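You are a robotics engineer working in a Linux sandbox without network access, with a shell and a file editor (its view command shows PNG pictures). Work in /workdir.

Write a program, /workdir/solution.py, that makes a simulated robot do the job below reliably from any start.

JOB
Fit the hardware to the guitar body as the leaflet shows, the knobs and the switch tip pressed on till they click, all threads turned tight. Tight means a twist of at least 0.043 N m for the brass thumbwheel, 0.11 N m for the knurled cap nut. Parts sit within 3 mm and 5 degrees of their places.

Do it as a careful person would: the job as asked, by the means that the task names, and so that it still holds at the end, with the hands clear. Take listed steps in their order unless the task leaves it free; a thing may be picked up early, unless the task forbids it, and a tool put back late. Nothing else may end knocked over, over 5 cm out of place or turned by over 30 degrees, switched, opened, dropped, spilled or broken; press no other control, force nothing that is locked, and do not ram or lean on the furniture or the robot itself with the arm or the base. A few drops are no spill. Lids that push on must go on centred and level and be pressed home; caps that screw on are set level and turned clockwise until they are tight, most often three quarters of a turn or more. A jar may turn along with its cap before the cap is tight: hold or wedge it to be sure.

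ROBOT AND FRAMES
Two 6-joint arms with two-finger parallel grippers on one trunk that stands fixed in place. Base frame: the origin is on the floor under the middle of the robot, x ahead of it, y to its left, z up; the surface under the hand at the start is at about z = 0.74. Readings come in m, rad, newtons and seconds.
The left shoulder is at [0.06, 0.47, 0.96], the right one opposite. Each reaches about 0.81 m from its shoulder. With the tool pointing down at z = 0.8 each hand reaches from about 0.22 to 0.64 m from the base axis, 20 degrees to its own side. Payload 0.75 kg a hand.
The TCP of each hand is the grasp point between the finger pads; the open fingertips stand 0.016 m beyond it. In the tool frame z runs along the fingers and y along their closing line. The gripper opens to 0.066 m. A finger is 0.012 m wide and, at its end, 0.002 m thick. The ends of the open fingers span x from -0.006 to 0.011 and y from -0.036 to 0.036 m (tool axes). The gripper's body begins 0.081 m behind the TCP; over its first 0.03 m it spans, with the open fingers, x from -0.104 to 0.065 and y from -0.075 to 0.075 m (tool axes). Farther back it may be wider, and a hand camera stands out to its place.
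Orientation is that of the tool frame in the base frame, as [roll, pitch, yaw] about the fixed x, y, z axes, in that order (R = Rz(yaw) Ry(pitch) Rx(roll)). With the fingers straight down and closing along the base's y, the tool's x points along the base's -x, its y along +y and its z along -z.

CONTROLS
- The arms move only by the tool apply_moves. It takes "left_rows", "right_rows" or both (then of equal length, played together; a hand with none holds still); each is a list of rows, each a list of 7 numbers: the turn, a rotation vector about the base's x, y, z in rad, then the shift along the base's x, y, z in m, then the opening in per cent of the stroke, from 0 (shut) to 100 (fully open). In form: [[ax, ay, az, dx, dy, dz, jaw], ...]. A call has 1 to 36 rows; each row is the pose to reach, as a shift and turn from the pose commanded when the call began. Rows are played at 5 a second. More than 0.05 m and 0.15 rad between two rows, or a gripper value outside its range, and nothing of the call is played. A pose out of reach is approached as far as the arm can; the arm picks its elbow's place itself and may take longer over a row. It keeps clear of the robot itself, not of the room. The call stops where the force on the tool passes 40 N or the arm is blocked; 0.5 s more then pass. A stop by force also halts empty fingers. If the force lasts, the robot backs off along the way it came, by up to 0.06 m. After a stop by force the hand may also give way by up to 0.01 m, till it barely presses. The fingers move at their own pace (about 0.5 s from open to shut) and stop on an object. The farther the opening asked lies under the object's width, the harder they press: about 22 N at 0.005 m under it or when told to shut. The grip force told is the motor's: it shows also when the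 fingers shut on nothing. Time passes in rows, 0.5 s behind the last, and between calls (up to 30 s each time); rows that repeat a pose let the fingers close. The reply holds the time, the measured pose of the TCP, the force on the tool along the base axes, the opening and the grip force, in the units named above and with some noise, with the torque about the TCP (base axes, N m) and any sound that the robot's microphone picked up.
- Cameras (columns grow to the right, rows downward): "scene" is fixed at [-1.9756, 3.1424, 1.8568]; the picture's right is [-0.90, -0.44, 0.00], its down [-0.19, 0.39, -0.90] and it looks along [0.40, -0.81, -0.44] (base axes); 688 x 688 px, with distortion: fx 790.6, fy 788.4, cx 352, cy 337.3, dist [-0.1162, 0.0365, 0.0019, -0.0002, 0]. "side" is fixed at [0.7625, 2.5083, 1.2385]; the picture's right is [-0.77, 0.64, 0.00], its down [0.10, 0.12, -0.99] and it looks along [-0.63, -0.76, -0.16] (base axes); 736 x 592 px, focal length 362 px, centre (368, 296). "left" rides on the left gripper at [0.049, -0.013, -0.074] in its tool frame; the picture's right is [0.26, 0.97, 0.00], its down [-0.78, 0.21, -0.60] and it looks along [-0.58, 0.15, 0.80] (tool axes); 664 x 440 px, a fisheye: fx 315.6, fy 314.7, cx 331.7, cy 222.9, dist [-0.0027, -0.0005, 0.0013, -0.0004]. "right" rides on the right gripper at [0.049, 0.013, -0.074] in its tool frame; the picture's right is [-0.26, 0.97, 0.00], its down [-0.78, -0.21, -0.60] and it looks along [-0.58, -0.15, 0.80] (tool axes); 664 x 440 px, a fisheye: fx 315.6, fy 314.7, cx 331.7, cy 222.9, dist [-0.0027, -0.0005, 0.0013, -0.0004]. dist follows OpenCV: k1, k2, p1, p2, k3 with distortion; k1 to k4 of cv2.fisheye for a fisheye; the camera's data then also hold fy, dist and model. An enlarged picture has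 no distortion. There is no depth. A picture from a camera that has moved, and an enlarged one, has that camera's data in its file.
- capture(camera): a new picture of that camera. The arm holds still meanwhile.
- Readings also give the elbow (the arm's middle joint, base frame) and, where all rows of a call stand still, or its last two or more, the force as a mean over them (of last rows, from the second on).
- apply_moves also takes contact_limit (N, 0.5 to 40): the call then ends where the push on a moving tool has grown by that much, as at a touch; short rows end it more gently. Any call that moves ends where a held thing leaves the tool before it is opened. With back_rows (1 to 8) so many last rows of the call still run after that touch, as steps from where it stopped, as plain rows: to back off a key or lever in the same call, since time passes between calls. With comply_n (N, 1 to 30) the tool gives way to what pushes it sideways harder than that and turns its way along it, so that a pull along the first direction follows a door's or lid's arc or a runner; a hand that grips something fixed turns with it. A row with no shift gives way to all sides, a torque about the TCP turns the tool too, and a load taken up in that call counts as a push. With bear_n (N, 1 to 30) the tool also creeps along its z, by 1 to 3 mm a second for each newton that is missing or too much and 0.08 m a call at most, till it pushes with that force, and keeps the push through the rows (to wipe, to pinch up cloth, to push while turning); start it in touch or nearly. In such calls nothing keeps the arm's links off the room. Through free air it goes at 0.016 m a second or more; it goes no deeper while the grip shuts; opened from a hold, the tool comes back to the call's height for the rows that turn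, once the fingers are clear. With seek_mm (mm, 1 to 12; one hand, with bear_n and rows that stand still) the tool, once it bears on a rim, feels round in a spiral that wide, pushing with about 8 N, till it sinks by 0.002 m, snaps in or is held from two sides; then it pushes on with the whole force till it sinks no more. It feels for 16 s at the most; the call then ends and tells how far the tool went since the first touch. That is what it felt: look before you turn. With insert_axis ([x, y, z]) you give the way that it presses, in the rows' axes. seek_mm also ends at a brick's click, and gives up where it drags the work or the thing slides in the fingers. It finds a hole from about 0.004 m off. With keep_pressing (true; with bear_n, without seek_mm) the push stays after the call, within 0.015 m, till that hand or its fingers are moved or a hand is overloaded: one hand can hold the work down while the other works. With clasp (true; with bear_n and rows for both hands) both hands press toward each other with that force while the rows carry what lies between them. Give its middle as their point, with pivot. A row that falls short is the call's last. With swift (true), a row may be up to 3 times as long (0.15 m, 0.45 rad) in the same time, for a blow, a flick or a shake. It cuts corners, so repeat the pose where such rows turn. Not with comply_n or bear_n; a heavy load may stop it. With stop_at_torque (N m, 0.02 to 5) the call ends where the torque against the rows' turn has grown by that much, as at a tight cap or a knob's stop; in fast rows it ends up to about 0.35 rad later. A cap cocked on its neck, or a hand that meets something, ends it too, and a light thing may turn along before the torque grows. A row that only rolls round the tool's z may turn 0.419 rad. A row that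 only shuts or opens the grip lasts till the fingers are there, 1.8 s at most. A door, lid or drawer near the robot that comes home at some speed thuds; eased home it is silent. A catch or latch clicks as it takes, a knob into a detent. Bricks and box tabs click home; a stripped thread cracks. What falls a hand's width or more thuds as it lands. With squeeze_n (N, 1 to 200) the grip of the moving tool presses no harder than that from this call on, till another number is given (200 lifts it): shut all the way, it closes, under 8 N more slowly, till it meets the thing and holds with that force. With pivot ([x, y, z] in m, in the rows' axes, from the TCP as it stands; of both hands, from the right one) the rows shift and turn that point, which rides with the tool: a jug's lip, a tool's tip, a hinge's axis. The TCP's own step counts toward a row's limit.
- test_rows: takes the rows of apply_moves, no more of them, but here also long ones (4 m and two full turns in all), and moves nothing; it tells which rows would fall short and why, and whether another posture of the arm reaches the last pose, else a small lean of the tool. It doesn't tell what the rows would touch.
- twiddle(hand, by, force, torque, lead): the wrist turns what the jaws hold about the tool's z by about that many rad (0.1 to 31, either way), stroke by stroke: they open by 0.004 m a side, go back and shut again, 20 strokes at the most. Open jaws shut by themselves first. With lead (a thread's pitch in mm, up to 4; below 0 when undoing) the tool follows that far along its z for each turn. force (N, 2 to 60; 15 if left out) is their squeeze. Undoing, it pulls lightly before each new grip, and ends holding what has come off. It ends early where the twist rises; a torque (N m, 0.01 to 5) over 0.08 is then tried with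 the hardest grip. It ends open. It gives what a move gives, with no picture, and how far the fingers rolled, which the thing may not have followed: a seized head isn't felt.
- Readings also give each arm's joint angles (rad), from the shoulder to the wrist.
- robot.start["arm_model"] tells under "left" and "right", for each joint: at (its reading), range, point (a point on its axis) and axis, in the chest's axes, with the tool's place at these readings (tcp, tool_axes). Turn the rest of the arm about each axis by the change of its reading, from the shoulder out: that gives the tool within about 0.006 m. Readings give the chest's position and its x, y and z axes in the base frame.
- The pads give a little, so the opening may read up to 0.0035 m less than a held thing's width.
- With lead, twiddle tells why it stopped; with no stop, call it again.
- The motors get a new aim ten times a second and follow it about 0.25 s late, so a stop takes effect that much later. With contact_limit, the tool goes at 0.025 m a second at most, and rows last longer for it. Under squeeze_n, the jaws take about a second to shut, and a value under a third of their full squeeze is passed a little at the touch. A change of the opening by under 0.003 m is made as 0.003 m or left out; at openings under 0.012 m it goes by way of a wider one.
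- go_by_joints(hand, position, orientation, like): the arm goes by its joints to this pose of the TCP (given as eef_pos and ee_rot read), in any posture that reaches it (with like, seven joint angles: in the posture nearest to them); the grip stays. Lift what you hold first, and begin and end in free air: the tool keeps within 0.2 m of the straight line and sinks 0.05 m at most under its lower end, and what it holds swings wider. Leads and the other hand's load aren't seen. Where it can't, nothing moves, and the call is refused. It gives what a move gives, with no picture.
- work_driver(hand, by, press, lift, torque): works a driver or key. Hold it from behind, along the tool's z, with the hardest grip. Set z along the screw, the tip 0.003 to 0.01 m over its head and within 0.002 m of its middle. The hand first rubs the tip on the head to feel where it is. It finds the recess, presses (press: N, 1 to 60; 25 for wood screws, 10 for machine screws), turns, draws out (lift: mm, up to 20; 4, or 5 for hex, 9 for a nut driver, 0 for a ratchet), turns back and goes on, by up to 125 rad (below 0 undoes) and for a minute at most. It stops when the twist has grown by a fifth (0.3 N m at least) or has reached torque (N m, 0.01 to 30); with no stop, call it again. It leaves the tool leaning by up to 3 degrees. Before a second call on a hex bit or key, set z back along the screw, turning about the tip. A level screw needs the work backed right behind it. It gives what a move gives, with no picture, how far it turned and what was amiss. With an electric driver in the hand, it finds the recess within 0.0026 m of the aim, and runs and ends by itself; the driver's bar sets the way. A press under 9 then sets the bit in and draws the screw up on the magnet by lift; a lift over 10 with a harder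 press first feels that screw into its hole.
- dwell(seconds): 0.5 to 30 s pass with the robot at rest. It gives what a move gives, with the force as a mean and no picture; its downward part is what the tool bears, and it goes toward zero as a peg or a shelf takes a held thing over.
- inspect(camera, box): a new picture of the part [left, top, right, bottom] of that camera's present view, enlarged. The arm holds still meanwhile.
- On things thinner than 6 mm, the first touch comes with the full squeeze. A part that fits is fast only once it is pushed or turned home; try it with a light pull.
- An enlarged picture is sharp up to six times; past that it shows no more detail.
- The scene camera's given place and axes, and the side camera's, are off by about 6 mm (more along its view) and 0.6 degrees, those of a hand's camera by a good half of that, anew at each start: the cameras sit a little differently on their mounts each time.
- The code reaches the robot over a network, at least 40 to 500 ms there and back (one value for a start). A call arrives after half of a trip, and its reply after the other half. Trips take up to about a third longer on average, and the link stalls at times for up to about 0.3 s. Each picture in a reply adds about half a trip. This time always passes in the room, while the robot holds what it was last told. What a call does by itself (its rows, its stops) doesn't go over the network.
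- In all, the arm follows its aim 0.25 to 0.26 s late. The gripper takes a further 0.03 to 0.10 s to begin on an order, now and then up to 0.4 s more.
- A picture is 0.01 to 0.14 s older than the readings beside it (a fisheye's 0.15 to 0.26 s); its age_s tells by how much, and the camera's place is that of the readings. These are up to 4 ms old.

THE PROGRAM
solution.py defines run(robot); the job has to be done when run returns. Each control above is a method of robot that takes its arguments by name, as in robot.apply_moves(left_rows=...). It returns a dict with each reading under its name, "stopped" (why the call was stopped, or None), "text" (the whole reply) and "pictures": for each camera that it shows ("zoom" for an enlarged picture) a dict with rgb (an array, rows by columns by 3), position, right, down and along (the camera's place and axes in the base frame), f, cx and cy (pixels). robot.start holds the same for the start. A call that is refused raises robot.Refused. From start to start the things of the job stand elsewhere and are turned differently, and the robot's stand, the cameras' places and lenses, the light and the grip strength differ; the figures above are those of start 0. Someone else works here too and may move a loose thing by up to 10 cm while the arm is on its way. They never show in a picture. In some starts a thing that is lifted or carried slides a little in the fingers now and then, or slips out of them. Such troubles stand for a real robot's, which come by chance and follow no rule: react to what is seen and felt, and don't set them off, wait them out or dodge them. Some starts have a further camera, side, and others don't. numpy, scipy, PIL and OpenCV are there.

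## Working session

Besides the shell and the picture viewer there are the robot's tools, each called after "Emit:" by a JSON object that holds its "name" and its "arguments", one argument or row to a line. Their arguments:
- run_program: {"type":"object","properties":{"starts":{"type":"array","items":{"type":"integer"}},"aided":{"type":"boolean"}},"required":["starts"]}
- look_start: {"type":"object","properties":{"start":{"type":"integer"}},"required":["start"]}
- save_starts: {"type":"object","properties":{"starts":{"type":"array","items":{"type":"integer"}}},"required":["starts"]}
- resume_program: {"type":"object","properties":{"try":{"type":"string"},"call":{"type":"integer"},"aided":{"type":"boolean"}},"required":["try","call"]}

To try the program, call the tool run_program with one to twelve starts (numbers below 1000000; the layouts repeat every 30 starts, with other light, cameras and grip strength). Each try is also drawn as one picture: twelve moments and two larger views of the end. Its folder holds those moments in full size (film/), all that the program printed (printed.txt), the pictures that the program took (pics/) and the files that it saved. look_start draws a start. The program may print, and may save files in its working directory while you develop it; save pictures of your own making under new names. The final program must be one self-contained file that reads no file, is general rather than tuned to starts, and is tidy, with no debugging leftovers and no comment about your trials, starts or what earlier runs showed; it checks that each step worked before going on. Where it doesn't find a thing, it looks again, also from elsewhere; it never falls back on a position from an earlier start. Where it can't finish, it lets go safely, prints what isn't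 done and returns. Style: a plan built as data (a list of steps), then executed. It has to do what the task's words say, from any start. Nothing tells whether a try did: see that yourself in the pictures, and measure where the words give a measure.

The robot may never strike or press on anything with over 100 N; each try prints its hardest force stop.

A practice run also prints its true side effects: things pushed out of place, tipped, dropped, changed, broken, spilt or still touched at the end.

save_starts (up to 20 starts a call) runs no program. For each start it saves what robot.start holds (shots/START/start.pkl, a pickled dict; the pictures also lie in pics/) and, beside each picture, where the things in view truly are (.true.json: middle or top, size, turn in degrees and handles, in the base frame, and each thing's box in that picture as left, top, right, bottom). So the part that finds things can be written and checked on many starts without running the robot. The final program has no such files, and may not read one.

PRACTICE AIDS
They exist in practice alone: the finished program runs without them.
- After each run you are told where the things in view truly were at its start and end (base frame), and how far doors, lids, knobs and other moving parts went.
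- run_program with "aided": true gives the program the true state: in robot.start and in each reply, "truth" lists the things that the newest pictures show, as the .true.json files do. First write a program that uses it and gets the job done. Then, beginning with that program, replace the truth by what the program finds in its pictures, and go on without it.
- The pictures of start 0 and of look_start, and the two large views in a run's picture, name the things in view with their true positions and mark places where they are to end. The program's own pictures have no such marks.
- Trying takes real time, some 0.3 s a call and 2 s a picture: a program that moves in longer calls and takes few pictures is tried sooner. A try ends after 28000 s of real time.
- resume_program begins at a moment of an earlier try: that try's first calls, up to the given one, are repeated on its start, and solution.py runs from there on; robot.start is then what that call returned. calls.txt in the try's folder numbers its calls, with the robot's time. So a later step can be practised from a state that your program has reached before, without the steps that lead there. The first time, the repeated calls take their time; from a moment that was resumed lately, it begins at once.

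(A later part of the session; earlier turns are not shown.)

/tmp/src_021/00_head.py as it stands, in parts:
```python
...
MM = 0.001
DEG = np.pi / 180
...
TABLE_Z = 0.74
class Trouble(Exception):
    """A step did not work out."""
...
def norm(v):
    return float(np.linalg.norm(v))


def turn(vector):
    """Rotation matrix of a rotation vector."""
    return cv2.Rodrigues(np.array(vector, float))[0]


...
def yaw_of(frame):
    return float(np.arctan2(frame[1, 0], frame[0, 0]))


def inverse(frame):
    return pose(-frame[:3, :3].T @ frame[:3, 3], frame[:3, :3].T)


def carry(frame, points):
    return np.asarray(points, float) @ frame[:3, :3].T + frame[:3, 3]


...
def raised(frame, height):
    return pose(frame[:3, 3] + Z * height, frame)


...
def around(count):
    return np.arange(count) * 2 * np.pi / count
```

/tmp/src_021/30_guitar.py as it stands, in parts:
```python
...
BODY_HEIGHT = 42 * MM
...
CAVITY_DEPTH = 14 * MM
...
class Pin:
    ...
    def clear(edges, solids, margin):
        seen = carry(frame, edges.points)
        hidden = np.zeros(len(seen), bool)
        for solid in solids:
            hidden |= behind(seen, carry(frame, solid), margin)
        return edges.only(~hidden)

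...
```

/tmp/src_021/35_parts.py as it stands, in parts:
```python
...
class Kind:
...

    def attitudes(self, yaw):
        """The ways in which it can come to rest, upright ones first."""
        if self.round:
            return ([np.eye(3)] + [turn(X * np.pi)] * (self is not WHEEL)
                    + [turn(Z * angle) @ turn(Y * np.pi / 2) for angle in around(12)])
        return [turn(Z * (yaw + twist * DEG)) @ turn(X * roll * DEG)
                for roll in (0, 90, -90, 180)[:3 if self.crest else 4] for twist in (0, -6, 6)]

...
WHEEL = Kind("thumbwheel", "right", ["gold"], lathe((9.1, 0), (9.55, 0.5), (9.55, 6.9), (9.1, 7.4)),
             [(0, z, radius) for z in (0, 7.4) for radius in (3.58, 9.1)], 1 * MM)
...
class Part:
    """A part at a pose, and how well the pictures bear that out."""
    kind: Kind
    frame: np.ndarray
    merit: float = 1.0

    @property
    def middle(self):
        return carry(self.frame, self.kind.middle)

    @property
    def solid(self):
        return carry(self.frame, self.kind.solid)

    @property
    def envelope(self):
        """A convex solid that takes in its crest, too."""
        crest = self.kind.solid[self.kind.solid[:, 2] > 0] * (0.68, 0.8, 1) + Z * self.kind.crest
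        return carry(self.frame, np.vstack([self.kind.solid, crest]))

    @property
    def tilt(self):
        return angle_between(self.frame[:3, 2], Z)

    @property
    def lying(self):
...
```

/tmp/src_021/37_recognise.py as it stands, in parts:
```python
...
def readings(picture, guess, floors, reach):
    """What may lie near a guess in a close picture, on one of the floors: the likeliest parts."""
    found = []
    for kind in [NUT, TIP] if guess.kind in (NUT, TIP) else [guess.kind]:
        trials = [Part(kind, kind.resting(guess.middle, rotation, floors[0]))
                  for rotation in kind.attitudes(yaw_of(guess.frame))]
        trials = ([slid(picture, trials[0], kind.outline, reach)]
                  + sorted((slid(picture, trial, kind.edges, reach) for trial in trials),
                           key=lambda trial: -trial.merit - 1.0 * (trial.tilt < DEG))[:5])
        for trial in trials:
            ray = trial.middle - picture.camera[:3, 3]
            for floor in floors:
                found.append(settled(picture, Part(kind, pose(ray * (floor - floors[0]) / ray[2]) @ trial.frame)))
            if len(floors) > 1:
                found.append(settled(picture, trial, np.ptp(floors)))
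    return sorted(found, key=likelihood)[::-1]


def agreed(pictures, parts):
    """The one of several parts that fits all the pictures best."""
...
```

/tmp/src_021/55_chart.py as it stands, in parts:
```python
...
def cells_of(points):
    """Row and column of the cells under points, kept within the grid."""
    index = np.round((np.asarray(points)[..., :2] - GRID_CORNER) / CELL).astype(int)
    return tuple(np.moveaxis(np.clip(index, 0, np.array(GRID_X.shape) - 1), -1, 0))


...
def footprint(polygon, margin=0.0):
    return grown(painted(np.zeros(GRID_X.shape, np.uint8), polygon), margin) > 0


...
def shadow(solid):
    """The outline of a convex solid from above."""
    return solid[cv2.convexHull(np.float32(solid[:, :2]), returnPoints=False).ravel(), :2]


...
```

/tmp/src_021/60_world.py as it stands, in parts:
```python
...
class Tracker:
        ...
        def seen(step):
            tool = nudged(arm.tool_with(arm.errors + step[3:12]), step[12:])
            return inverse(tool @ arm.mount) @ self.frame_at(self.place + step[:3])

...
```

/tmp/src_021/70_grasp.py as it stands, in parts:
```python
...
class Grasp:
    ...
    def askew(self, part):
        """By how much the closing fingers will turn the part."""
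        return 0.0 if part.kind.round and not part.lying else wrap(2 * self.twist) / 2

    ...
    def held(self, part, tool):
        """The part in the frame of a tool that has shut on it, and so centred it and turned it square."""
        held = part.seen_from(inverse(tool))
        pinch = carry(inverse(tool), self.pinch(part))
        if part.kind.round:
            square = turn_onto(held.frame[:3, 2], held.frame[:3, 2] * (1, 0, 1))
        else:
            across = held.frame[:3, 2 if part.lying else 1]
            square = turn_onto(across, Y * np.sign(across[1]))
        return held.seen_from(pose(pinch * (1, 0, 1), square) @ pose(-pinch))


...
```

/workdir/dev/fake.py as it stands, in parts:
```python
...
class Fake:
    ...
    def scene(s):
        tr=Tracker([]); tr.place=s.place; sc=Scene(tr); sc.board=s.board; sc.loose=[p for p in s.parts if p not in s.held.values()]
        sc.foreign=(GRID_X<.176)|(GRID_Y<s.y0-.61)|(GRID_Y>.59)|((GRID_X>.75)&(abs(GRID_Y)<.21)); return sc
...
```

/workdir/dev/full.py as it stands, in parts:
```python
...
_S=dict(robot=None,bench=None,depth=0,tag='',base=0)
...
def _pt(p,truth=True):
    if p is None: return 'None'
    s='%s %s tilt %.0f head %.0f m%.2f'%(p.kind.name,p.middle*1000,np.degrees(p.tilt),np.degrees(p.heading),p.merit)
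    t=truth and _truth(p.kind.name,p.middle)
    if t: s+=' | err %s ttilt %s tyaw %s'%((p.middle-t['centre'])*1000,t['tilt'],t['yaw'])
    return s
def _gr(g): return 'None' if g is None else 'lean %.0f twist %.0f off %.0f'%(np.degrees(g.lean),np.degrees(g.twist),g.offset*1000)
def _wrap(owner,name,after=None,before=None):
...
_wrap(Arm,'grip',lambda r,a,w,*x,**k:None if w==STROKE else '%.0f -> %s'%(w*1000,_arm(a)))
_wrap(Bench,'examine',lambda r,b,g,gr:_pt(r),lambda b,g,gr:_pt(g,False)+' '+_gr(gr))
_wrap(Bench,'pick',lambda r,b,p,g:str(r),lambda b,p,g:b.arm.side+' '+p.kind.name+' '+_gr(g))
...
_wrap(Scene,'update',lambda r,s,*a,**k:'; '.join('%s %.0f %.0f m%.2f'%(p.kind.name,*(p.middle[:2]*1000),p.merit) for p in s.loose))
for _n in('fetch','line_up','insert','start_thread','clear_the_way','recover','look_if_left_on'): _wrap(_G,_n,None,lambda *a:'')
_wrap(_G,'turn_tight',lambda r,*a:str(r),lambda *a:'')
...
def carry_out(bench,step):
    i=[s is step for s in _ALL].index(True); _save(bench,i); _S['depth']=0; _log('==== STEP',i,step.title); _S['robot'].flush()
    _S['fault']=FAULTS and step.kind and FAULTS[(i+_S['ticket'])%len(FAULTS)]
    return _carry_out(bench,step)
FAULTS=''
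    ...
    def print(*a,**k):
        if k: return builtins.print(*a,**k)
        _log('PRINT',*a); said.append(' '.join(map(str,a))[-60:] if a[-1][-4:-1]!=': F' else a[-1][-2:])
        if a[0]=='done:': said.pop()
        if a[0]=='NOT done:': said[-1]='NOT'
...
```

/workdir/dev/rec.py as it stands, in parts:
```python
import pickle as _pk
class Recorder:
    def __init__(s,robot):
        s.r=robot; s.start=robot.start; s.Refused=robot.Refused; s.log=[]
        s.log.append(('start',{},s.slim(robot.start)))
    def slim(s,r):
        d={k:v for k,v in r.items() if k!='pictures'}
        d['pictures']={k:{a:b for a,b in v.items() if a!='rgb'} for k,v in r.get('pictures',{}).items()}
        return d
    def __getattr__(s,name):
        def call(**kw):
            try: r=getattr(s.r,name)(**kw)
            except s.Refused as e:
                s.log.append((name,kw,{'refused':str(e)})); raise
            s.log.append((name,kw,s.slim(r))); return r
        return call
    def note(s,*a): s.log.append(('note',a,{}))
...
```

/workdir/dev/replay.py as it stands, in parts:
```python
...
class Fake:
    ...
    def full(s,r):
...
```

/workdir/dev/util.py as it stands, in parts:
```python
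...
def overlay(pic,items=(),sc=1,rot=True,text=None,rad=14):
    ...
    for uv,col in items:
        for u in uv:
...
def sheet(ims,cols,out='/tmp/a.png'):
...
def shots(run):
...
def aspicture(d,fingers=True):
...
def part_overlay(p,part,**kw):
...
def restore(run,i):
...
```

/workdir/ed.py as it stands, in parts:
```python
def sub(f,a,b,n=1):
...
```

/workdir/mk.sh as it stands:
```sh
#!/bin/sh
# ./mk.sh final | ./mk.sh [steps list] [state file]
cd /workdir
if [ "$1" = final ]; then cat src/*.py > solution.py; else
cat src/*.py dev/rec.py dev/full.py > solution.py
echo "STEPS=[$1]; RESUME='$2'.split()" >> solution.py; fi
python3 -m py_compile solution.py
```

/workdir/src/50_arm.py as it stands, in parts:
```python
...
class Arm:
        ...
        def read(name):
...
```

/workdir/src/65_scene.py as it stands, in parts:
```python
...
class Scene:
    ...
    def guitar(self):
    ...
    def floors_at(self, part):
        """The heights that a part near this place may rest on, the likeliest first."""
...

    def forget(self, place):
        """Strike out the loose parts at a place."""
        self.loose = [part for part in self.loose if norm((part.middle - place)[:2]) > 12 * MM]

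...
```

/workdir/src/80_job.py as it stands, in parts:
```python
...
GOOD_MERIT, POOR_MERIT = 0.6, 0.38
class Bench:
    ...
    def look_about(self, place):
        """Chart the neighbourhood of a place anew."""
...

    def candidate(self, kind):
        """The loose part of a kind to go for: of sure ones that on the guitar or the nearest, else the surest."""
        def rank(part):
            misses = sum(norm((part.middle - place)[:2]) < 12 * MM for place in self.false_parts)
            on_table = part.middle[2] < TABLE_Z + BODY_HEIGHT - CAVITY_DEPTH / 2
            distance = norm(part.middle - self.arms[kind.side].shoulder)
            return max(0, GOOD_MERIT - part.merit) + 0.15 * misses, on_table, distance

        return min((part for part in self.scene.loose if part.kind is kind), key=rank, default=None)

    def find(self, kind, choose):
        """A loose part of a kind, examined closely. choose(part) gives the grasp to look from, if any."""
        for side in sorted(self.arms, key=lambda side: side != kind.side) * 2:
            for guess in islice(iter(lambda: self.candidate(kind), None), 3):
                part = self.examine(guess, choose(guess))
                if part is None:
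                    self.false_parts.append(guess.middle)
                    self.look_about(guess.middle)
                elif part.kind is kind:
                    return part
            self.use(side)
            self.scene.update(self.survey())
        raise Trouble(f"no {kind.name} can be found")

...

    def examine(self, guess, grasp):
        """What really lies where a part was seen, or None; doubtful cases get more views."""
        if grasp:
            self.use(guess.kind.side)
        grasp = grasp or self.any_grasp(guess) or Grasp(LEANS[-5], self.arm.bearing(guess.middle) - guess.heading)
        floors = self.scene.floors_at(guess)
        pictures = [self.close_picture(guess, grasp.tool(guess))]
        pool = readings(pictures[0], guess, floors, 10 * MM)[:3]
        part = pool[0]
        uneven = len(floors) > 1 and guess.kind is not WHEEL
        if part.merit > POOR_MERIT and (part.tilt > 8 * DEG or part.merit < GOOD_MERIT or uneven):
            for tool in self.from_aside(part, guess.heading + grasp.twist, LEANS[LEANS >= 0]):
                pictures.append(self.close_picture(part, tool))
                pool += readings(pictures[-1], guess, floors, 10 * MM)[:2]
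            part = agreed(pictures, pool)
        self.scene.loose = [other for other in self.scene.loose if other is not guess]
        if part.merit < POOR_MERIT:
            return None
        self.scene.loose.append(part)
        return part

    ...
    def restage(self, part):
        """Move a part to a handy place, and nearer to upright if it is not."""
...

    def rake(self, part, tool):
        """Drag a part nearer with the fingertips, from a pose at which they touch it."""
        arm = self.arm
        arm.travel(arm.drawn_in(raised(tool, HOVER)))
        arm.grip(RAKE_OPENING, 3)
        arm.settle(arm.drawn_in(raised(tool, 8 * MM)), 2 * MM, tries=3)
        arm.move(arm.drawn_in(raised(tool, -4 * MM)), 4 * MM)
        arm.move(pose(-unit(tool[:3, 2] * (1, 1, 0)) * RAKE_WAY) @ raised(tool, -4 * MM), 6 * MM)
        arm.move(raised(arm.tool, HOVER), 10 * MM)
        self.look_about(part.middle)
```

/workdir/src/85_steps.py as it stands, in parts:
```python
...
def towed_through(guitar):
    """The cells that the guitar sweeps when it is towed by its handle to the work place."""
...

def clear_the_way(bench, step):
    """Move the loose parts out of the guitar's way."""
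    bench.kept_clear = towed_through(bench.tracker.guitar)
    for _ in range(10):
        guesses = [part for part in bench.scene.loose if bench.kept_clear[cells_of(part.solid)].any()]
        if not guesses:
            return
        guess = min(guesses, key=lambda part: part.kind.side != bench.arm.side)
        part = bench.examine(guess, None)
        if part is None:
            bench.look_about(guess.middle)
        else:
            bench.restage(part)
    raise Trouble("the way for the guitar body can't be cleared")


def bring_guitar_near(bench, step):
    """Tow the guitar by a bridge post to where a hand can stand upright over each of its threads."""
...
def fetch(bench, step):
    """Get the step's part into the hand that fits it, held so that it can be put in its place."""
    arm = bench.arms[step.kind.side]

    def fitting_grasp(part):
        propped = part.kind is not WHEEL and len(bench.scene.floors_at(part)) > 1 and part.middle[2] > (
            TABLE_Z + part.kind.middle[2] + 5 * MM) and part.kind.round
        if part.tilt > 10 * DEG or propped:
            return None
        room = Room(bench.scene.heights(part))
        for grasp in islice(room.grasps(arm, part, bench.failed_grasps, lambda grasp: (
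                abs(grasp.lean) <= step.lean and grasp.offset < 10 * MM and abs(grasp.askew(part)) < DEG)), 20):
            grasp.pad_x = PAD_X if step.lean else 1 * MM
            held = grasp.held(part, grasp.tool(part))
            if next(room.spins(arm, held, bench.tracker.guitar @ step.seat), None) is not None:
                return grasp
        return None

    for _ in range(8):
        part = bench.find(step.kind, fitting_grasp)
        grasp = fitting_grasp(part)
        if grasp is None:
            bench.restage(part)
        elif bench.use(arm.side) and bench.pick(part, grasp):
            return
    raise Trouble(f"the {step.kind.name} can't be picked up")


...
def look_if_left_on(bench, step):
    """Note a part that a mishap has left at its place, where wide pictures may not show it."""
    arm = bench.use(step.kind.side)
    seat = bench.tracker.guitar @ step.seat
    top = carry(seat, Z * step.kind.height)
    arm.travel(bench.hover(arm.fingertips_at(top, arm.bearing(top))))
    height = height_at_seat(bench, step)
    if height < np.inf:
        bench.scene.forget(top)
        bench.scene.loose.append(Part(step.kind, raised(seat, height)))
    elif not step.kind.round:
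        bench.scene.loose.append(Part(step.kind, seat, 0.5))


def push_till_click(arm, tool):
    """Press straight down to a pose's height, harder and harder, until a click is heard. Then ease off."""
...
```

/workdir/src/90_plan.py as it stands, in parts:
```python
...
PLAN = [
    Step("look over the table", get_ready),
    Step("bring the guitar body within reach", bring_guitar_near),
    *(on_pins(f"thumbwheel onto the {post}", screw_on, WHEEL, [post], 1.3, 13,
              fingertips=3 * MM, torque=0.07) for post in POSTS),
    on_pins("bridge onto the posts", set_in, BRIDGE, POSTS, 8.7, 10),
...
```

```bash
cd /workdir && cat > t57.py <<'E'
exec(open('dev/util.py').read())
ims=[]
for run,cs in (('023_start1',(163,168,173)),('023_start4',(284,289,294)),('023_start5',(235,240,245)),('023_start6',(364,369,374))):
    S={s['call']:s for s in shots(run)}
    for c in cs:
        d=S[c]; p=aspicture(d)
        ims.append(cv2.resize(overlay(p,text=run[-6:]+' '+str(c)),(330,330)))
sheet(ims,3)
E
python3 t57.py; sed -n 243,330p runs/023_start6/out.txt | cut -c1-200
```

```text
 554.3 #333  PRINT bridge onto the posts: FB
 554.3 #333  recover> 
 559.5 #337    study_guitar> 
 563.4 #341      glance_at_guitar [-0.2  0.1  0.2] [ 0.1 -0.1 -0. ] place [392.  -23.2] 327.4 true [401.7 -26.7] -33
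 567.1 #344      glance_at_guitar [1.  0.  0.1] [ 0.1 -0.   0.1] place [392.8 -23.4] 327.2 true [401.7 -26.7] -33
 567.1 #344    survey> 
 583.6 #359    update cream pickup 478 286 m0.89; black pickup 648 302 m0.77; tailpiece 394 414 m0.88; bridge 382 -18 m0.54; switch tip 686 -256 m0.70; switch tip 672 -248 m0.41; knob 374 -300 m0.89; 
 583.6 #359    look_if_left_on> 
 591.8 #361      move miss [ 0.2 -0.4  4. ] z 839.1 F [-0.3 -1.7 -0.2] T [-0.02, -0.05, 0.01] w 66.0  
 593.0 #363      glance_at_guitar [-0.4  0.5 -0.7] [ 0.1  0.  -0. ] place [392.6 -23. ] 327.2 true [401.7 -26.7] -33
 593.0 #364      seen_at_seat inf | true off [-1.3 46.8] foot -14 tilt 9
 595.4 #365      move miss [-0.1  0.6 -0.9] z 893.5 F [-3.9  5.7 -0.3] T [0.03, -0.01, 0.0] w 66.0  
 598.8 #367      move miss [ 2.1 -2.5 10. ] z 835.1 F [ 1.7 -6.5  0. ] T [0.06, 0.07, -0.01] w 66.0  
 598.8 #368      glance_at_guitar [-1.  -0.1 -0.5] [-0.1 -0.1  0.2] place [392.5 -23. ] 327.2 true [401.7 -26.7] -33
 598.8 #369      seen_at_seat inf | true off [-1.3 46.8] foot -14 tilt 9
 601.4 #370      move miss [ 1.  -2.1 -0. ] z 904.0 F [-3.1  7.2 -0.2] T [-0.02, 0.05, 0.03] w 66.0  
 605.7 #372      move miss [ 1.9 -1.7  2.5] z 842.6 F [-1.7  2.1 -0.7] T [0.04, -0.08, 0.06] w 66.0  
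 605.7 #373      glance_at_guitar [ 0.4  0.2 -0.7] [-0.   0.1 -0.3] place [392.4 -22.9] 327.2 true [401.7 -26.7] -33
 605.7 #374      seen_at_seat inf | true off [-1.3 46.8] foot -14 tilt 9
 605.7 #374  fetch> 
 605.7 #374    examine> bridge [382.  -18.  772.5] tilt 0 head 150 m0.54 None
 630.2 #387    examine bridge [392.  -21.8 778.4] tilt 12 head 152 m0.79 | err [-8.   5.2 -3.6] ttilt 9 tyaw 60.0
 630.2 #387    restage> 
 637.9 #389      pick> left bridge lean 8 twist 180 off 0
 645.0 #393        grip 28 -> F [-1.2  0.9 -0.9] T [-0.02, 0.02, -0.03] w 28.1  
 646.1 #394        move miss [0.3 0.6 1. ] z 810.5 F [ 4.  -6.3 -0.9] T [0.03, 0.0, 0.04] w 28.1  
 647.5 #395        move miss [ 0.2  1.5 -5. ] z 796.9 F [0.1 0.2 6.8] T [0.02, 0.1, -0.09] w 27.9  
 648.6 #396        move miss [ 0.1  1.6 -4.9] z 796.7 F [ 0.9 -1.4  9.6] T [0.09, 0.21, -0.09] w 27.7  
 649.7 #397        move miss [-0.1  1.8 -4.9] z 796.7 F [-0.1 -1.  10.9] T [0.05, 0.3, -0.16] w 27.9  
 650.9 #398        move miss [-0.1  1.8 -4.9] z 796.7 F [ 0.2 -1.9 12.7] T [0.05, 0.29, -0.13] w 27.7  
 652.0 #399        move miss [-0.1  1.8 -5. ] z 796.8 F [-5.1  7.9  7.8] T [0.02, 0.11, -0.14] w 27.9  
 653.2 #400        move miss [-0.3  2.2 -4.8] z 796.6 F [-2.4  1.4 12.2] T [-0.05, 0.18, -0.05] w 27.9  
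 654.3 #401        move miss [-0.1  1.9 -4.7] z 796.6 F [-2.8  3.3 10.9] T [-0.09, 0.14, -0.07] w 27.9  
 658.1 #404      pick False
 658.1 #404    examine> bridge [392.  -21.8 778.4] tilt 12 head 152 m0.79 None
 680.1 #416    examine bridge [394.3 -23.1 784.6] tilt 5 head 153 m0.42 | err [-5.7  3.9  2.6] ttilt 9 tyaw 60.0
 680.1 #416    restage> 
 680.1 #416      pick> left bridge lean 0 twist 0 off 0
 694.6 #421        grip 28 -> F [-4.9  6.8  1.6] T [-0.02, -0.06, -0.02] w 28.1  
 696.0 #422        move miss [ 0.3 -0.   1.5] z 811.1 F [-0.7  1.   0.8] T [0.01, -0.05, 0.06] w 28.1  
 697.3 #423        move miss [-0.1 -0.9  2.2] z 790.8 F [-3.6  5.7  0.9] T [-0.04, 0.0, -0.01] w 28.1  
 698.5 #424        move miss [-0.1 -0.9  2.1] z 790.9 F [ 3.1 -3.5 -1.1] T [-0.03, -0.03, 0.01] w 27.9  
 699.6 #425        move miss [-0.2  0.1 -1. ] z 794.0 F [-3.3  6.7  0.7] T [0.03, -0.02, -0.04] w 28.1  
 701.1 #426        grip 0 -> F [ 3.3 -5.3  0.2] T [0.07, 0.08, -0.02] w 12.9  
 702.9 #427        move miss [-0.6  0.5 -5.4] z 839.6 F [-2.   3.6 -2.3] T [-0.03, -0.03, -0.04] w 12.9  
 702.9 #427        look_in_hand> [ 1.1  0.  17.7] rot [ -0.  -10.1   0. ] m0.83
 702.9 #428        look_in_hand [ 0.   0.  18.6] rot [ 0.2 -9.1  0. ] m1.32
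 702.9 #428      pick True
 702.9 #428      put_down> 
 704.5 #429        move miss [ 0.8 -1.4  0.9] z 889.1 F [-0.3  0.7 -2.5] T [-0.02, -0.03, -0.03] w 12.9  
 709.4 #431        move miss [ 0.4 -0.1  1.6] z 771.8 F [ 0.8 -0.7  0.3] T [-0.01, 0.04, -0.05] w 12.9  
 711.0 #432        move miss [ 0.3 -0.7 -0. ] z 757.4 F [0.1 0.9 4.3] T [0.04, 0.19, -0.03] w 12.9  
 715.0 #435    examine> bridge [373.6 316.7 743.6] tilt 0 head -26 m1.32 None
 718.1 #437    examine bridge [373.8 316.8 743.9] tilt 0 head -26 m1.40 | err [-8.2  2.8 -3.1] ttilt 0 tyaw -117.0
 718.1 #437    restage> 
 718.1 #437      pick> left bridge lean 0 twist 0 off 0
 725.5 #440        grip 28 -> F [ 0.4  1.1 -0.4] T [-0.03, -0.01, 0.03] w 28.1  
 727.2 #441        move miss [ 0.2  0.3 -2. ] z 777.5 F [ 2.9 -1.6 -1.6] T [0.03, 0.0, 0.05] w 28.1  
 728.5 #442        move miss [ 0.5 -0.4 -0.3] z 756.2 F [ 0.  -0.1  2.3] T [0.05, 0.02, -0.04] w 28.1  
 730.1 #443        grip 0 -> F [ 2.1 -1.7 -0.5] T [0.0, 0.02, 0.02] w 12.9  
 731.8 #444        move miss [ 1.1 -0.8 -0.3] z 796.4 F [-0.4 -1.  -2. ] T [0.03, 0.06, 0.05] w 12.9  
 731.8 #444        look_in_hand> [ 2.4 -0.  16.8] rot [-0.  -0.3  0. ] m1.42
 731.8 #445        look_in_hand [ 2.6  0.1 17. ] rot [0.1 0.4 0. ] m1.34
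 731.8 #445      pick True
 731.8 #445      put_down> 
 733.4 #446        move miss [ 2.3 -0.9  1.5] z 770.6 F [ 0.2  1.1 -0.3] T [0.0, -0.05, 0.02] w 12.9  
 734.9 #447        move miss [ 1.3 -0.3  0. ] z 756.0 F [-3.8  3.4  4.5] T [0.1, 0.16, -0.01] w 12.9  
 738.7 #450    examine> bridge [372.6 316.3 743.5] tilt 0 head -26 m1.34 None
 741.5 #452    examine bridge [372.9 316.5 743.7] tilt 0 head -26 m1.40 | err [-8.1  3.5 -3.3] ttilt 0 tyaw -116.0
 741.5 #452    restage> 
 741.5 #452      pick> left bridge lean 0 twist 0 off 0
 747.4 #453        grip 28 -> F [ 1.6 -0.9 -1.2] T [0.02, 0.04, 0.02] w 28.1  
 748.5 #454        move miss [ 0.4 -0.4  0.3] z 775.0 F [0.6 0.1 1.2] T [0.05, 0.03, -0.04] w 28.1  
 749.9 #455        move miss [-0.1  0.4 -1.5] z 757.2 F [ 0.  -1.   0.8] T [0.04, 0.05, 0.04] w 28.1  
 751.0 #456        move miss [ 0.  -0.7 -0.2] z 755.9 F [-0.2 -0.2  1.1] T [0.05, 0.06, -0.02] w 28.1  
 752.6 #457        grip 0 -> F [ 1.2 -0.1  0.1] T [0.0, 0.0, -0.02] w 12.9  
 754.3 #458        move miss [ 0.2 -0.8  0.3] z 795.7 F [-0.6 -0.4 -3.4] T [-0.05, -0.05, -0.02] w 12.9  
 754.3 #458        look_in_hand> [ 2.8  0.  16.9] rot [ 0.  -0.3  0. ] m1.40
 754.3 #459        look_in_hand [ 3.   0.  16.9] rot [0.2 0.2 0. ] m1.32
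 754.3 #459      pick True
 754.3 #459      put_down> 
 755.9 #460        move miss [ 2.1 -0.2  1.2] z 770.8 F [ 0.6 -0.9  0.7] T [0.02, 0.04, 0.01] w 12.9  
 757.5 #461        move miss [ 0.7  0.1 -0.1] z 756.0 F [-4.6  2.3  5.2] T [0.08, 0.14, -0.03] w 12.9  
 761.5 #464    examine> bridge [373.3 315.9 743.6] tilt 0 head -26 m1.32 None
 764.4 #466    examine bridge [373.5 316.  743.8] tilt 0 head -26 m1.40 | err [-8.5  3.  -3.2] ttilt 0 tyaw -117.0
 764.4 #466    restage> 
 764.4 #466      pick> left bridge lean 0 twist 0 off 0
 770.5 #467        grip 28 -> F [ 1.3 -0.4  0.2] T [-0.01, 0.05, 0.0] w 28.1  
```

View /tmp/a.png

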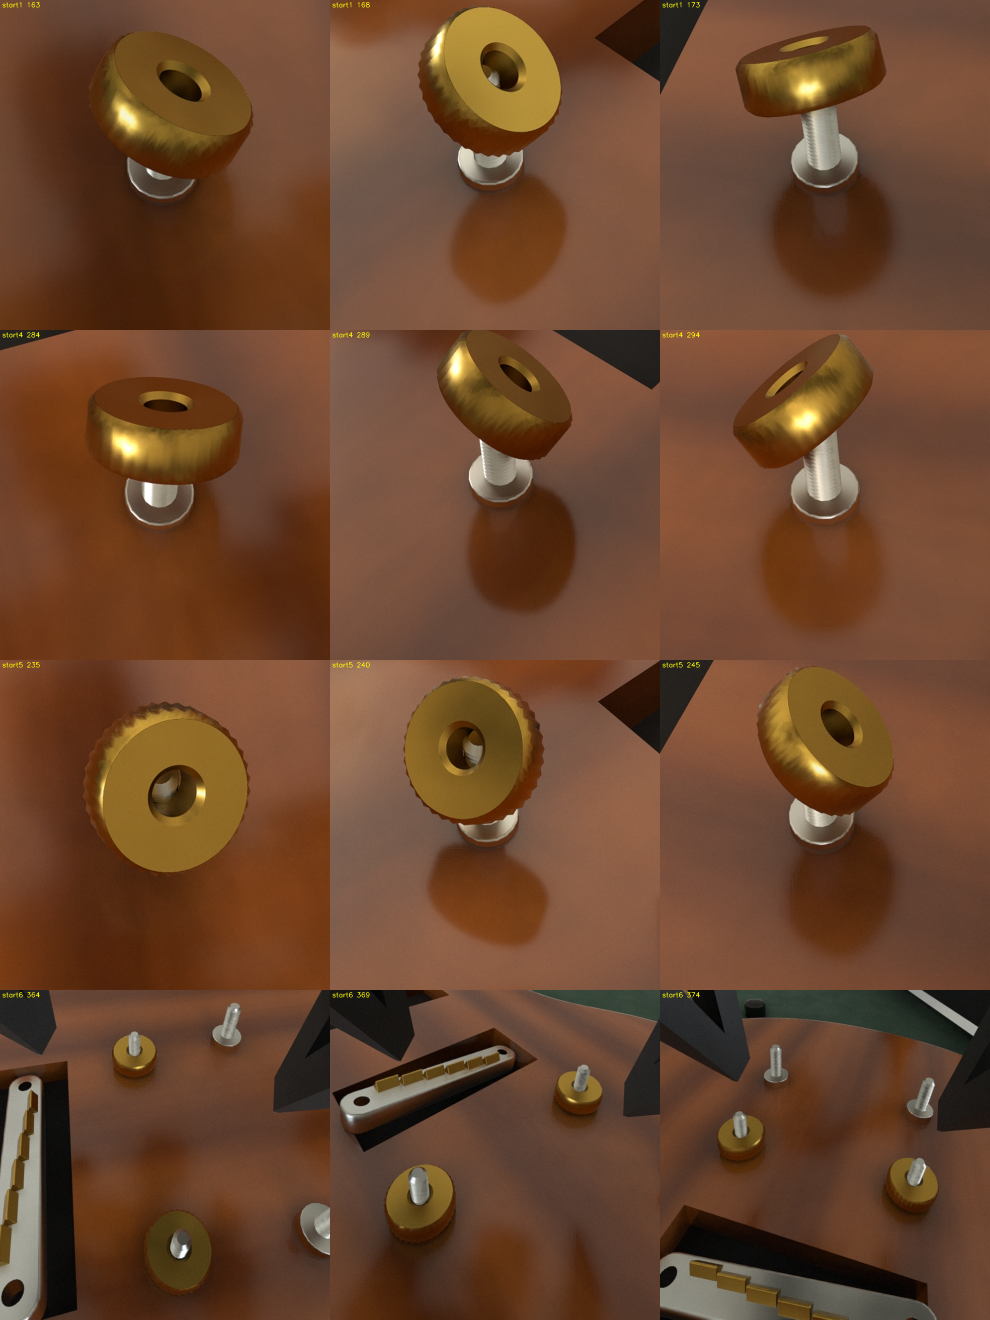

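```bash
cd /workdir && cp -r src /tmp/src_023 && cat ed.py && cat > e1.py <<'E'
from ed import sub
sub('src/35_parts.py','''    def attitudes(self, yaw):
        """The ways in which it can come to rest, upright ones first."""
        if self.round:
            return ([np.eye(3)] + [turn(X * np.pi)] * (self is not WHEEL)
                    + [turn(Z * angle) @ turn(Y * np.pi / 2) for angle in around(12)])
''','''    def attitudes(self, yaw, uneven):
        """The ways in which it can come to rest, upright ones first. On uneven ground it may be cocked."""
        if self.round:
            return ([np.eye(3)] + [turn(X * np.pi)] * (self is not WHEEL)
                    + [turn(Z * angle) @ turn(Y * tilt * DEG) for angle in around(12)
                       for tilt in (90, 35)[:1 + uneven]])
''')
sub('src/37_recognise.py','kind.attitudes(yaw_of(guess.frame))]','kind.attitudes(yaw_of(guess.frame), len(floors) > 1)]')
sub('src/35_parts.py','''    @property
    def heading(self):
        """The azimuth of the line across which it is gripped; any will do for a standing round part."""
        if self.kind.round:
            return float(np.arctan2(self.frame[1, 2], self.frame[0, 2])) if self.lying else 0.0
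        return yaw_of(self.frame)
''','''    @property
    def all_round(self):
        """Whether it is the same from every side."""
        return self.kind.round and abs(self.frame[2, 2]) > 0.93

    @property
    def heading(self):
        """The azimuth of the line across which it is gripped."""
        if self.kind.round:
            return 0.0 if self.all_round else float(np.arctan2(self.frame[1, 2], self.frame[0, 2]))
        return yaw_of(self.frame)
''')
sub('src/70_grasp.py','return 0.0 if part.kind.round and not part.lying else wrap','return 0.0 if part.all_round else wrap')
sub('src/70_grasp.py','''    if part.kind.round:
        shapes = [(twist, 0, 0) for twist in ((0, np.pi) if part.lying else around(24))]
        shapes += [(end + skew * DEG, 0, 1) for end in (0, np.pi) for skew in (15, -15)] * part.lying
    else:''','''    if part.all_round:
        shapes = [(twist, 0, 0) for twist in around(24)]
    elif part.kind.round:
        shapes = [(end + skew * DEG, 0, abs(skew) / 15) for end in (0, np.pi) for skew in (0, 15, -15)]
    else:''')
E
python3 e1.py
cat > t58.py <<'E'
exec(open('dev/util.py').read())
ims=[]
for run,st,cs in (('023_start1',2,(163,168,173)),('023_start4',3,(284,289,294)),('023_start5',2,(235,240,245)),('023_start5',2,(174,179,184)),('023_start6',2,(114,119,124)),('023_start6',4,(364,369,374))):
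    S={s['call']:s for s in shots(run)}; b=restore(run,st); step=PLAN[st]
    b.tracker.place=S[cs[0]]['place']
    seat=b.tracker.guitar@step.seat
    guess=Part(step.kind,raised(seat,step.entry-step.seat[2,3]-min(step.depth,9*MM)),.5)
    floors=b.scene.floors_at(guess); P=[];pool=[]; t0=time.time()
    for c in cs:
        d=S[c]; p=aspicture(d); p.cloth=d['cloth']; P.append(p)
        r=readings(p,guess,floors,10*MM); pool+=r[:3 if len(P)==1 else 2]
        print('   ',[(round(x.merit,2),round(np.degrees(x.tilt)),round(x.middle[2]*1000-782)) for x in r[:4]])
    part=agreed(P,pool)
    print(run,np.array(floors)*1000-782,'m%.2f tilt %.0f head %.0f'%(part.merit,np.degrees(part.tilt),np.degrees(part.heading)),carry(inverse(seat),part.middle)*1000,time.time()-t0)
    for p in P: ims.append(cv2.resize(part_overlay(p,part),(250,250)))
sheet(ims,6)
E
python3 t58.py
```

```text
def sub(f,a,b,n=1):
    f='/workdir/'+f; s=open(f).read(); assert s.count(a)==n,(f,a,s.count(a)); open(f,'w').write(s.replace(a,b))
    [(0.96, 36, 18), (0.89, 36, 17), (0.66, 33, 14), (0.61, 33, 13)]
    [(1.08, 35, 18), (1.03, 36, 18), (0.95, 36, 18), (0.94, 36, 18)]
    [(0.87, 37, 17), (0.73, 36, 9), (0.73, 37, 17), (0.67, 35, 8)]
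023_start1 [10.05  0.    1.24] m0.95 tilt 36 head -4 [ 1.211  0.946 16.065] 9.25230598449707
    [(0.65, 94, 20), (0.65, 86, 20), (0.65, 89, 9), (0.65, 91, 9)]
    [(0.69, 99, 18), (0.62, 81, 19), (0.56, 99, 17), (0.56, 81, 17)]
    [(0.78, 45, 20), (0.45, 91, 20), (0.45, 89, 20), (0.45, 38, 9)]
023_start4 [10.05  0.    1.24] m0.86 tilt 44 head 28 [ 0.247  2.135 17.486] 7.822381019592285
    [(0.84, 41, 19), (0.84, 41, 19), (0.76, 36, 18), (0.76, 35, 19)]
    [(0.99, 40, 19), (0.96, 41, 19), (0.9, 36, 19), (0.81, 36, 19)]
    [(0.87, 41, 18), (0.86, 38, 18), (0.85, 99, 19), (0.8, 82, 19)]
023_start5 [10.05  0.    1.24] m1.04 tilt 41 head -111 [ 0.448 -1.587 17.5  ] 7.989109754562378
    [(0.07, 87, 10), (0.06, 94, 10), (0.06, 93, 9), (0.06, 96, 19)]
    [(0.07, 83, 11), (0.06, 97, 20), (0.06, 83, 20), (-0.0, 0, 14)]
    [(0.07, 97, 19), (0.06, 83, 20), (0.0, 0, 4), (0.06, 86, 10)]
023_start5 [10.05  0.    1.24] m0.00 tilt 94 head 158 [-3.063  2.825  8.038] 7.505927562713623
    [(0.05, 86, 10), (0.05, 91, 11), (0.05, 93, 9), (0.05, 94, 19)]
    [(0.06, 93, 10), (0.06, 85, 11), (0.06, 94, 9), (0.06, 83, 20)]
    [(0.07, 97, 19), (0.01, 0, 14), (0.01, 0, 5), (0.06, 83, 20)]
023_start6 [10.05  0.    1.24] m-0.03 tilt 3 head 0 [-1.159 -6.791 12.061] 7.850947380065918
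    [(0.04, 0, 4), (0.09, 90, 9), (0.07, 90, 8), (0.03, 90, 17)]
    [(0.09, 0, 13), (0.06, 90, 19), (-0.02, 0, 6), (-0.03, 1, 7)]
    [(-0.03, 0, 7), (-0.06, 0, 5), (-0.07, 0, 6), (-0.1, 0, 14)]
023_start6 [10.05  0.    1.24] m-0.09 tilt 1 head -31 [-1.364 -1.689  4.643] 5.2635838985443115
```

View /tmp/a.png

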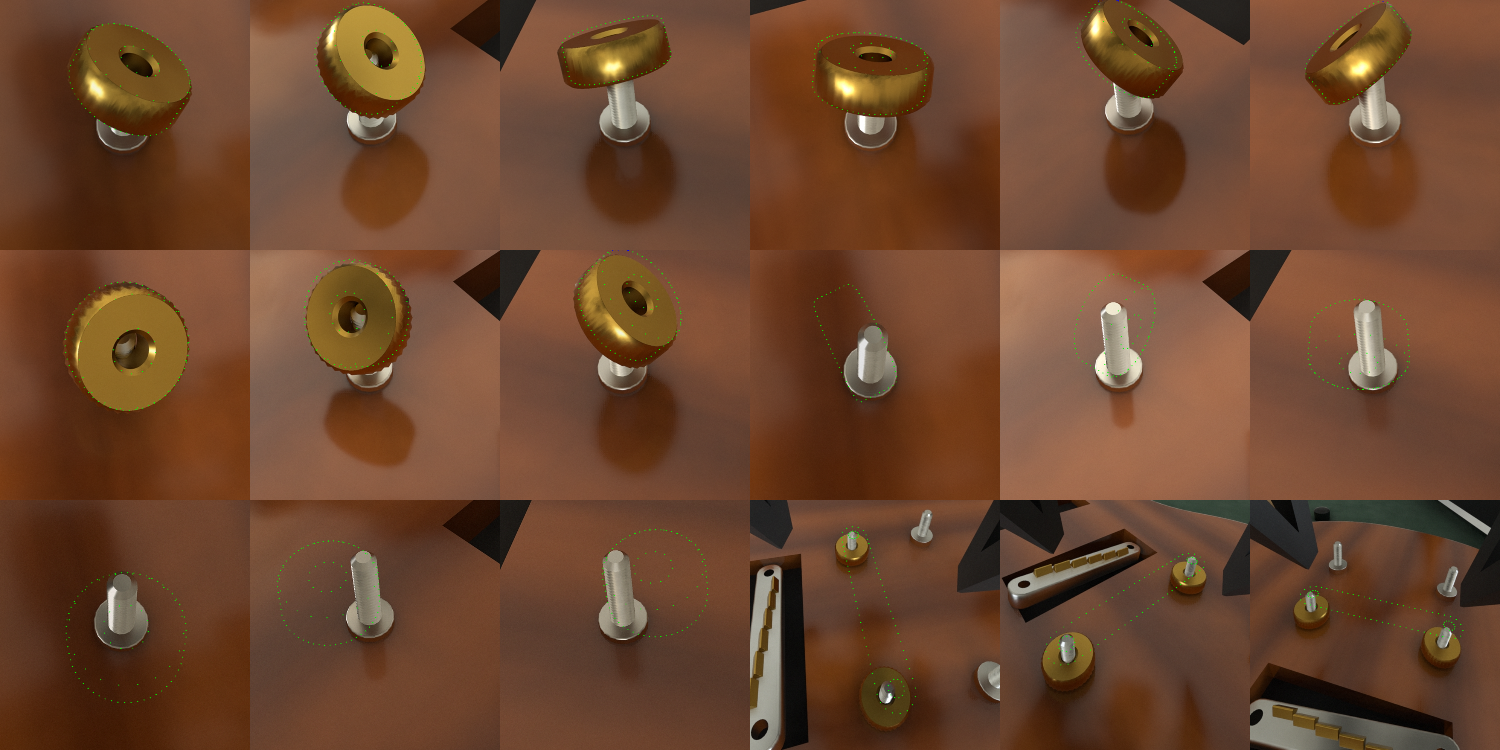

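```bash
cd /workdir && cat > e2.py <<'E'
from ed import sub
sub('src/80_job.py','''        def rank(part):
            misses = sum(norm((part.middle - place)[:2]) < 12 * MM for place in self.false_parts)
            on_table = part.middle[2] < TABLE_Z + BODY_HEIGHT - CAVITY_DEPTH / 2
            distance = norm(part.middle - self.arms[kind.side].shoulder)
            return max(0, GOOD_MERIT - part.merit) + 0.15 * misses, on_table, distance
''','''        def rank(part):
            on_table = part.middle[2] < TABLE_Z + BODY_HEIGHT - CAVITY_DEPTH / 2
            distance = norm(part.middle - self.arms[kind.side].shoulder)
            return max(0, GOOD_MERIT - part.merit) + 0.15 * self.misses(part), on_table, distance
''')
sub('src/80_job.py','''    def candidate(self, kind):
''','''    def misses(self, guess):
        """How often a part was looked for in vain at a guess's place."""
        return sum(norm((guess.middle - place)[:2]) < 12 * MM for place in self.false_parts)

    def confirmed(self, guess, grasp=None):
        """What really lies where a part was seen. If nothing does, it may have been moved: look about."""
        part = self.examine(guess, grasp)
        if part is None:
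            if not self.misses(guess):
                self.look_about(guess.middle)
            self.false_parts.append(guess.middle)
        return part

    def candidate(self, kind):
''')
sub('src/80_job.py','''                part = self.examine(guess, choose(guess))
                if part is None:
                    self.false_parts.append(guess.middle)
                    self.look_about(guess.middle)
                elif part.kind is kind:
                    return part
''','''                part = self.confirmed(guess, choose(guess))
                if part and part.kind is kind:
                    return part
''')
sub('src/80_job.py','''    def examine(self, guess, grasp):
''','''    def examine(self, guess, grasp=None, least=POOR_MERIT):
''')
sub('src/80_job.py','''        if part.merit < POOR_MERIT:
            return None
        self.scene.loose.append(part)''','''        if part.merit < least:
            return None
        self.scene.loose.append(part)''')
sub('src/80_job.py','''    def rake(self, part, tool):
''','''    def clear(self, cells):
        """Move the loose parts off some cells."""
        for _ in range(10):
            guesses = [part for part in self.scene.loose if cells[cells_of(part.solid)].any()]
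            if not guesses:
                return
            part = self.confirmed(min(guesses, key=lambda part: part.kind.side != self.arm.side))
            if part:
                self.restage(part)
        raise Trouble("loose parts can't be moved out of the way")

    def rake(self, part, tool):
''')
sub('src/85_steps.py','''def clear_the_way(bench, step):
    """Move the loose parts out of the guitar's way."""
    bench.kept_clear = towed_through(bench.tracker.guitar)
    for _ in range(10):
        guesses = [part for part in bench.scene.loose if bench.kept_clear[cells_of(part.solid)].any()]
        if not guesses:
            return
        guess = min(guesses, key=lambda part: part.kind.side != bench.arm.side)
        part = bench.examine(guess, None)
        if part is None:
            bench.look_about(guess.middle)
        else:
            bench.restage(part)
    raise Trouble("the way for the guitar body can't be cleared")


''','')
sub('src/85_steps.py','''        clear_the_way(bench, step)
''','''        bench.kept_clear = towed_through(bench.tracker.guitar)
        bench.clear(bench.kept_clear)
''')
sub('src/85_steps.py','''    for _ in range(8):
        part = bench.find(step.kind, fitting_grasp)
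''','''    for _ in range(8):
        bench.clear(footprint(shadow(Part(step.kind, bench.tracker.guitar @ step.seat).solid), 10 * MM))
        part = bench.find(step.kind, fitting_grasp)
''')
sub('src/85_steps.py','''    if height < np.inf:
        bench.scene.forget(top)
        bench.scene.loose.append(Part(step.kind, raised(seat, height)))
    elif not step.kind.round:
        bench.scene.loose.append(Part(step.kind, seat, 0.5))
''','''    bench.scene.forget(top)
    if height < np.inf:
        bench.scene.loose.append(Part(step.kind, raised(seat, height)))
    else:
        cocked = raised(seat, step.entry - step.seat[2, 3] - min(step.depth, 9 * MM))
        bench.examine(Part(step.kind, cocked), least=GOOD_MERIT)
''')
sub('dev/full.py',"'start_thread','clear_the_way',","'start_thread',")
sub('dev/full.py',"_wrap(Bench,'examine',lambda r,b,g,gr:_pt(r),lambda b,g,gr:_pt(g,False)+' '+_gr(gr))","_wrap(Bench,'examine',lambda r,*a,**k:_pt(r),lambda b,g,gr=None,**k:_pt(g,False)+' '+_gr(gr))")
E
python3 e2.py; grep -h "update" runs/021_start*/out.txt | wc -l; cat dev/fake.py | head -60
```

```text
60
"""planner smoke test: perfect kinematics and perception"""
exec(open('/workdir/dev/util.py').read())
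import types, traceback
LAY=pickle.load(open('/workdir/layouts.pkl','rb'))
START=pickle.load(open('/workdir/shots/0/start.pkl','rb'))
KN={'brass thumbwheel':WHEEL,'knurled cap nut':NUT,'control knob':KNOB,'switch tip':TIP,'bridge':BRIDGE,'stop tailpiece':TAILPIECE,'cream pickup':CREAM_PICKUP,'black pickup':BLACK_PICKUP}
def layout(n,rng):
    parts=[];G=(.568,-.014);board=None
    for t in LAY[n]:
        c=np.array(t['centre'])
        if t['name']=='guitar body': G=c[:2]
        if t['name']=='peg board': board=flat_pose(c[0],c[1],.74,np.radians(t['yaw']+90))
        k=KN.get(t['name'])
        if k:
            R=turn(Z*np.radians(t['yaw']+90))
            if t['tilt']: R=turn(Z*rng.uniform(0,6.28))@turn(Y*np.radians(90 if t['tilt']>80 else t['tilt']))
            parts.append(Part(k,k.resting(c,R,t['foot_top_z'][0])))
    for k,cnt in((WHEEL,2),(NUT,2),(KNOB,2),(TIP,1)):
        while sum(p.kind is k for p in parts)<cnt: parts.append(Part(k,flat_pose(rng.uniform(.35,.68),rng.uniform(-.58,-.54),.74)))
    return parts,np.array([G[0],G[1]-.018,0]),board
class Fake:
    class Refused(Exception): pass
    def __init__(s,parts,place,board):
        s.y0=place[1]; s.start=START; s.parts,s.place,s.board=parts,place,board; s.t=0; s.n=0; s.events=[]
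        s.arm={h:Arm(s,h) for h in('left','right')}; s.held={h:None for h in s.arm}; s.cmd={h:a.reading for h,a in s.arm.items()}; s.turned={}; s.heard=''; s.pinned=None
    def reply(s,stopped=None):
        r=dict(stopped=stopped,text=s.heard,clock=s.t); s.heard=''; s.n+=1; s.t+=.8
        for h,a in s.arm.items():
            T=a.chain.forward(a.joints)
            r.update({h+'_eef_pos':T[:3,3],h+'_ee_rot':Rotation.from_matrix(T[:3,:3]).as_euler('xyz'),h+'_joint angles':np.insert(a.joints,2,0),h+'_gripper_width':a.width,h+'_ft_force':np.zeros(3),h+'_torque':np.zeros(3)})
        return r
    def setj(s,h,q,check=True):
        a=s.arm[h]; old=a.tool; dq=q[5]-a.joints[5]; a.joints=q; H=s.held[h]
        if isinstance(H,Part):
            H.frame=a.tool@inverse(old)@H.frame; s.turned[id(H)]=s.turned.get(id(H),0)+dq*s.onpin(H)
            if H.kind in(KNOB,TIP) and s.onpin(H) and H.frame[2,3]<.782+(.0034 if H.kind is KNOB else .0136): s.heard='heard: snap'
        elif H=='post':
            g=Tracker.frame_at(s.place); p=carry(g,HANDLE.place)[:2]; d=(a.tool-old)[:2,3]; l=p-g[:2,3]
            yaw=s.place[2]+(l[0]*d[1]-l[1]*d[0])/SWING_AREA; g=flat_pose(*(p+d),0,yaw)@pose(-HANDLE.place); s.place=np.r_[g[:2,3],yaw]; s.H=None
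        if H!='post':
            if s.H is None: s.H=s.scene().heights()
            P=carry(a.tool,BODY_POINTS); pen=(s.H[cells_of(P)]-P[:,2]).max()
            if pen>0: s.events.append('body hits %.0f'%(pen*1000))
            if check:
                P=carry(a.tool,finger_points(a.width))
                if isinstance(H,Part): P=np.vstack([P,H.solid])
                pen=(s.H[cells_of(P)]-P[:,2]).max()
                if pen>-.005: s.events.append('travel hits %.0f'%(pen*1000))
    H=None
    def scene(s):
        tr=Tracker([]); tr.place=s.place; sc=Scene(tr); sc.board=s.board; sc.loose=[p for p in s.parts if p not in s.held.values()]
        sc.foreign=(GRID_X<.176)|(GRID_Y<s.y0-.61)|(GRID_Y>.59)|((GRID_X>.75)&(abs(GRID_Y)<.21)); return sc
    def onpin(s,p):
        return any(norm((carry(Tracker.frame_at(s.place),q.place)-p.middle)[:2])<.004 for q in PINS.values()) and p.frame[2,3]<.782+.0245
    def go_by_joints(s,hand,position,orientation,like):
        a=s.arm[hand]; T=pose(position,Rotation.from_euler('xyz',orientation).as_matrix()); q,m=a.chain.solve(T,np.array(like)[MOVING_JOINTS]); assert m<1e-3
        q0=a.joints
        for u in np.linspace(0,1,12)[1:]: s.setj(hand,q0+u*(q-q0))
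        s.cmd[hand]=T; s.t+=1.5; return s.reply()
    def apply_moves(s,left_rows=None,right_rows=None,stop_at_torque=None):
```

```bash
cd /workdir && cat > e3.py <<'E'
from ed import sub
sub('src/65_scene.py','''    def forget(self, place):
''','''    def in_fitted(self, part):
        """Whether a part would lie within one that is fitted already."""
        solids = [carry(self.guitar, fitted.solid) for fitted in self.tracker.fitted]
        return any(part.middle[2] < solid[:, 2].max() and footprint(shadow(solid))[cells_of(part.middle)]
                   for solid in solids)

    def forget(self, place):
''')
sub('src/80_job.py','''        if part.merit < least:
''','''        if part.merit < least or self.scene.in_fitted(part):
''')
sub('dev/full.py',"FAULTS[(i+_S['ticket'])%len(FAULTS)]","FAULTS[_S['ticket']%len(FAULTS)][i-2]")
E
python3 e3.py; sed -n 60,140p dev/fake.py | grep -n "examine" ; OMP_NUM_THREADS=1 python3 dev/fake.py 3 9 2>&1 | tail -8
```

```text
3 t765 n418 cpu25 yaw-32 put knob 430,-444 || []
9 t737 n403 cpu20 yaw-32  || []
```

```bash
cd /workdir && ./mk.sh && echo "FAULTS=['B-BBB-B-B-B','-BBB-B-B-BB','--AAACA-A-A','B-BBCB-BB-B','---A-A-ACBC','BB-BBB--BBB']; BATCH='f2'" >> solution.py
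```

```text
(no output)
```

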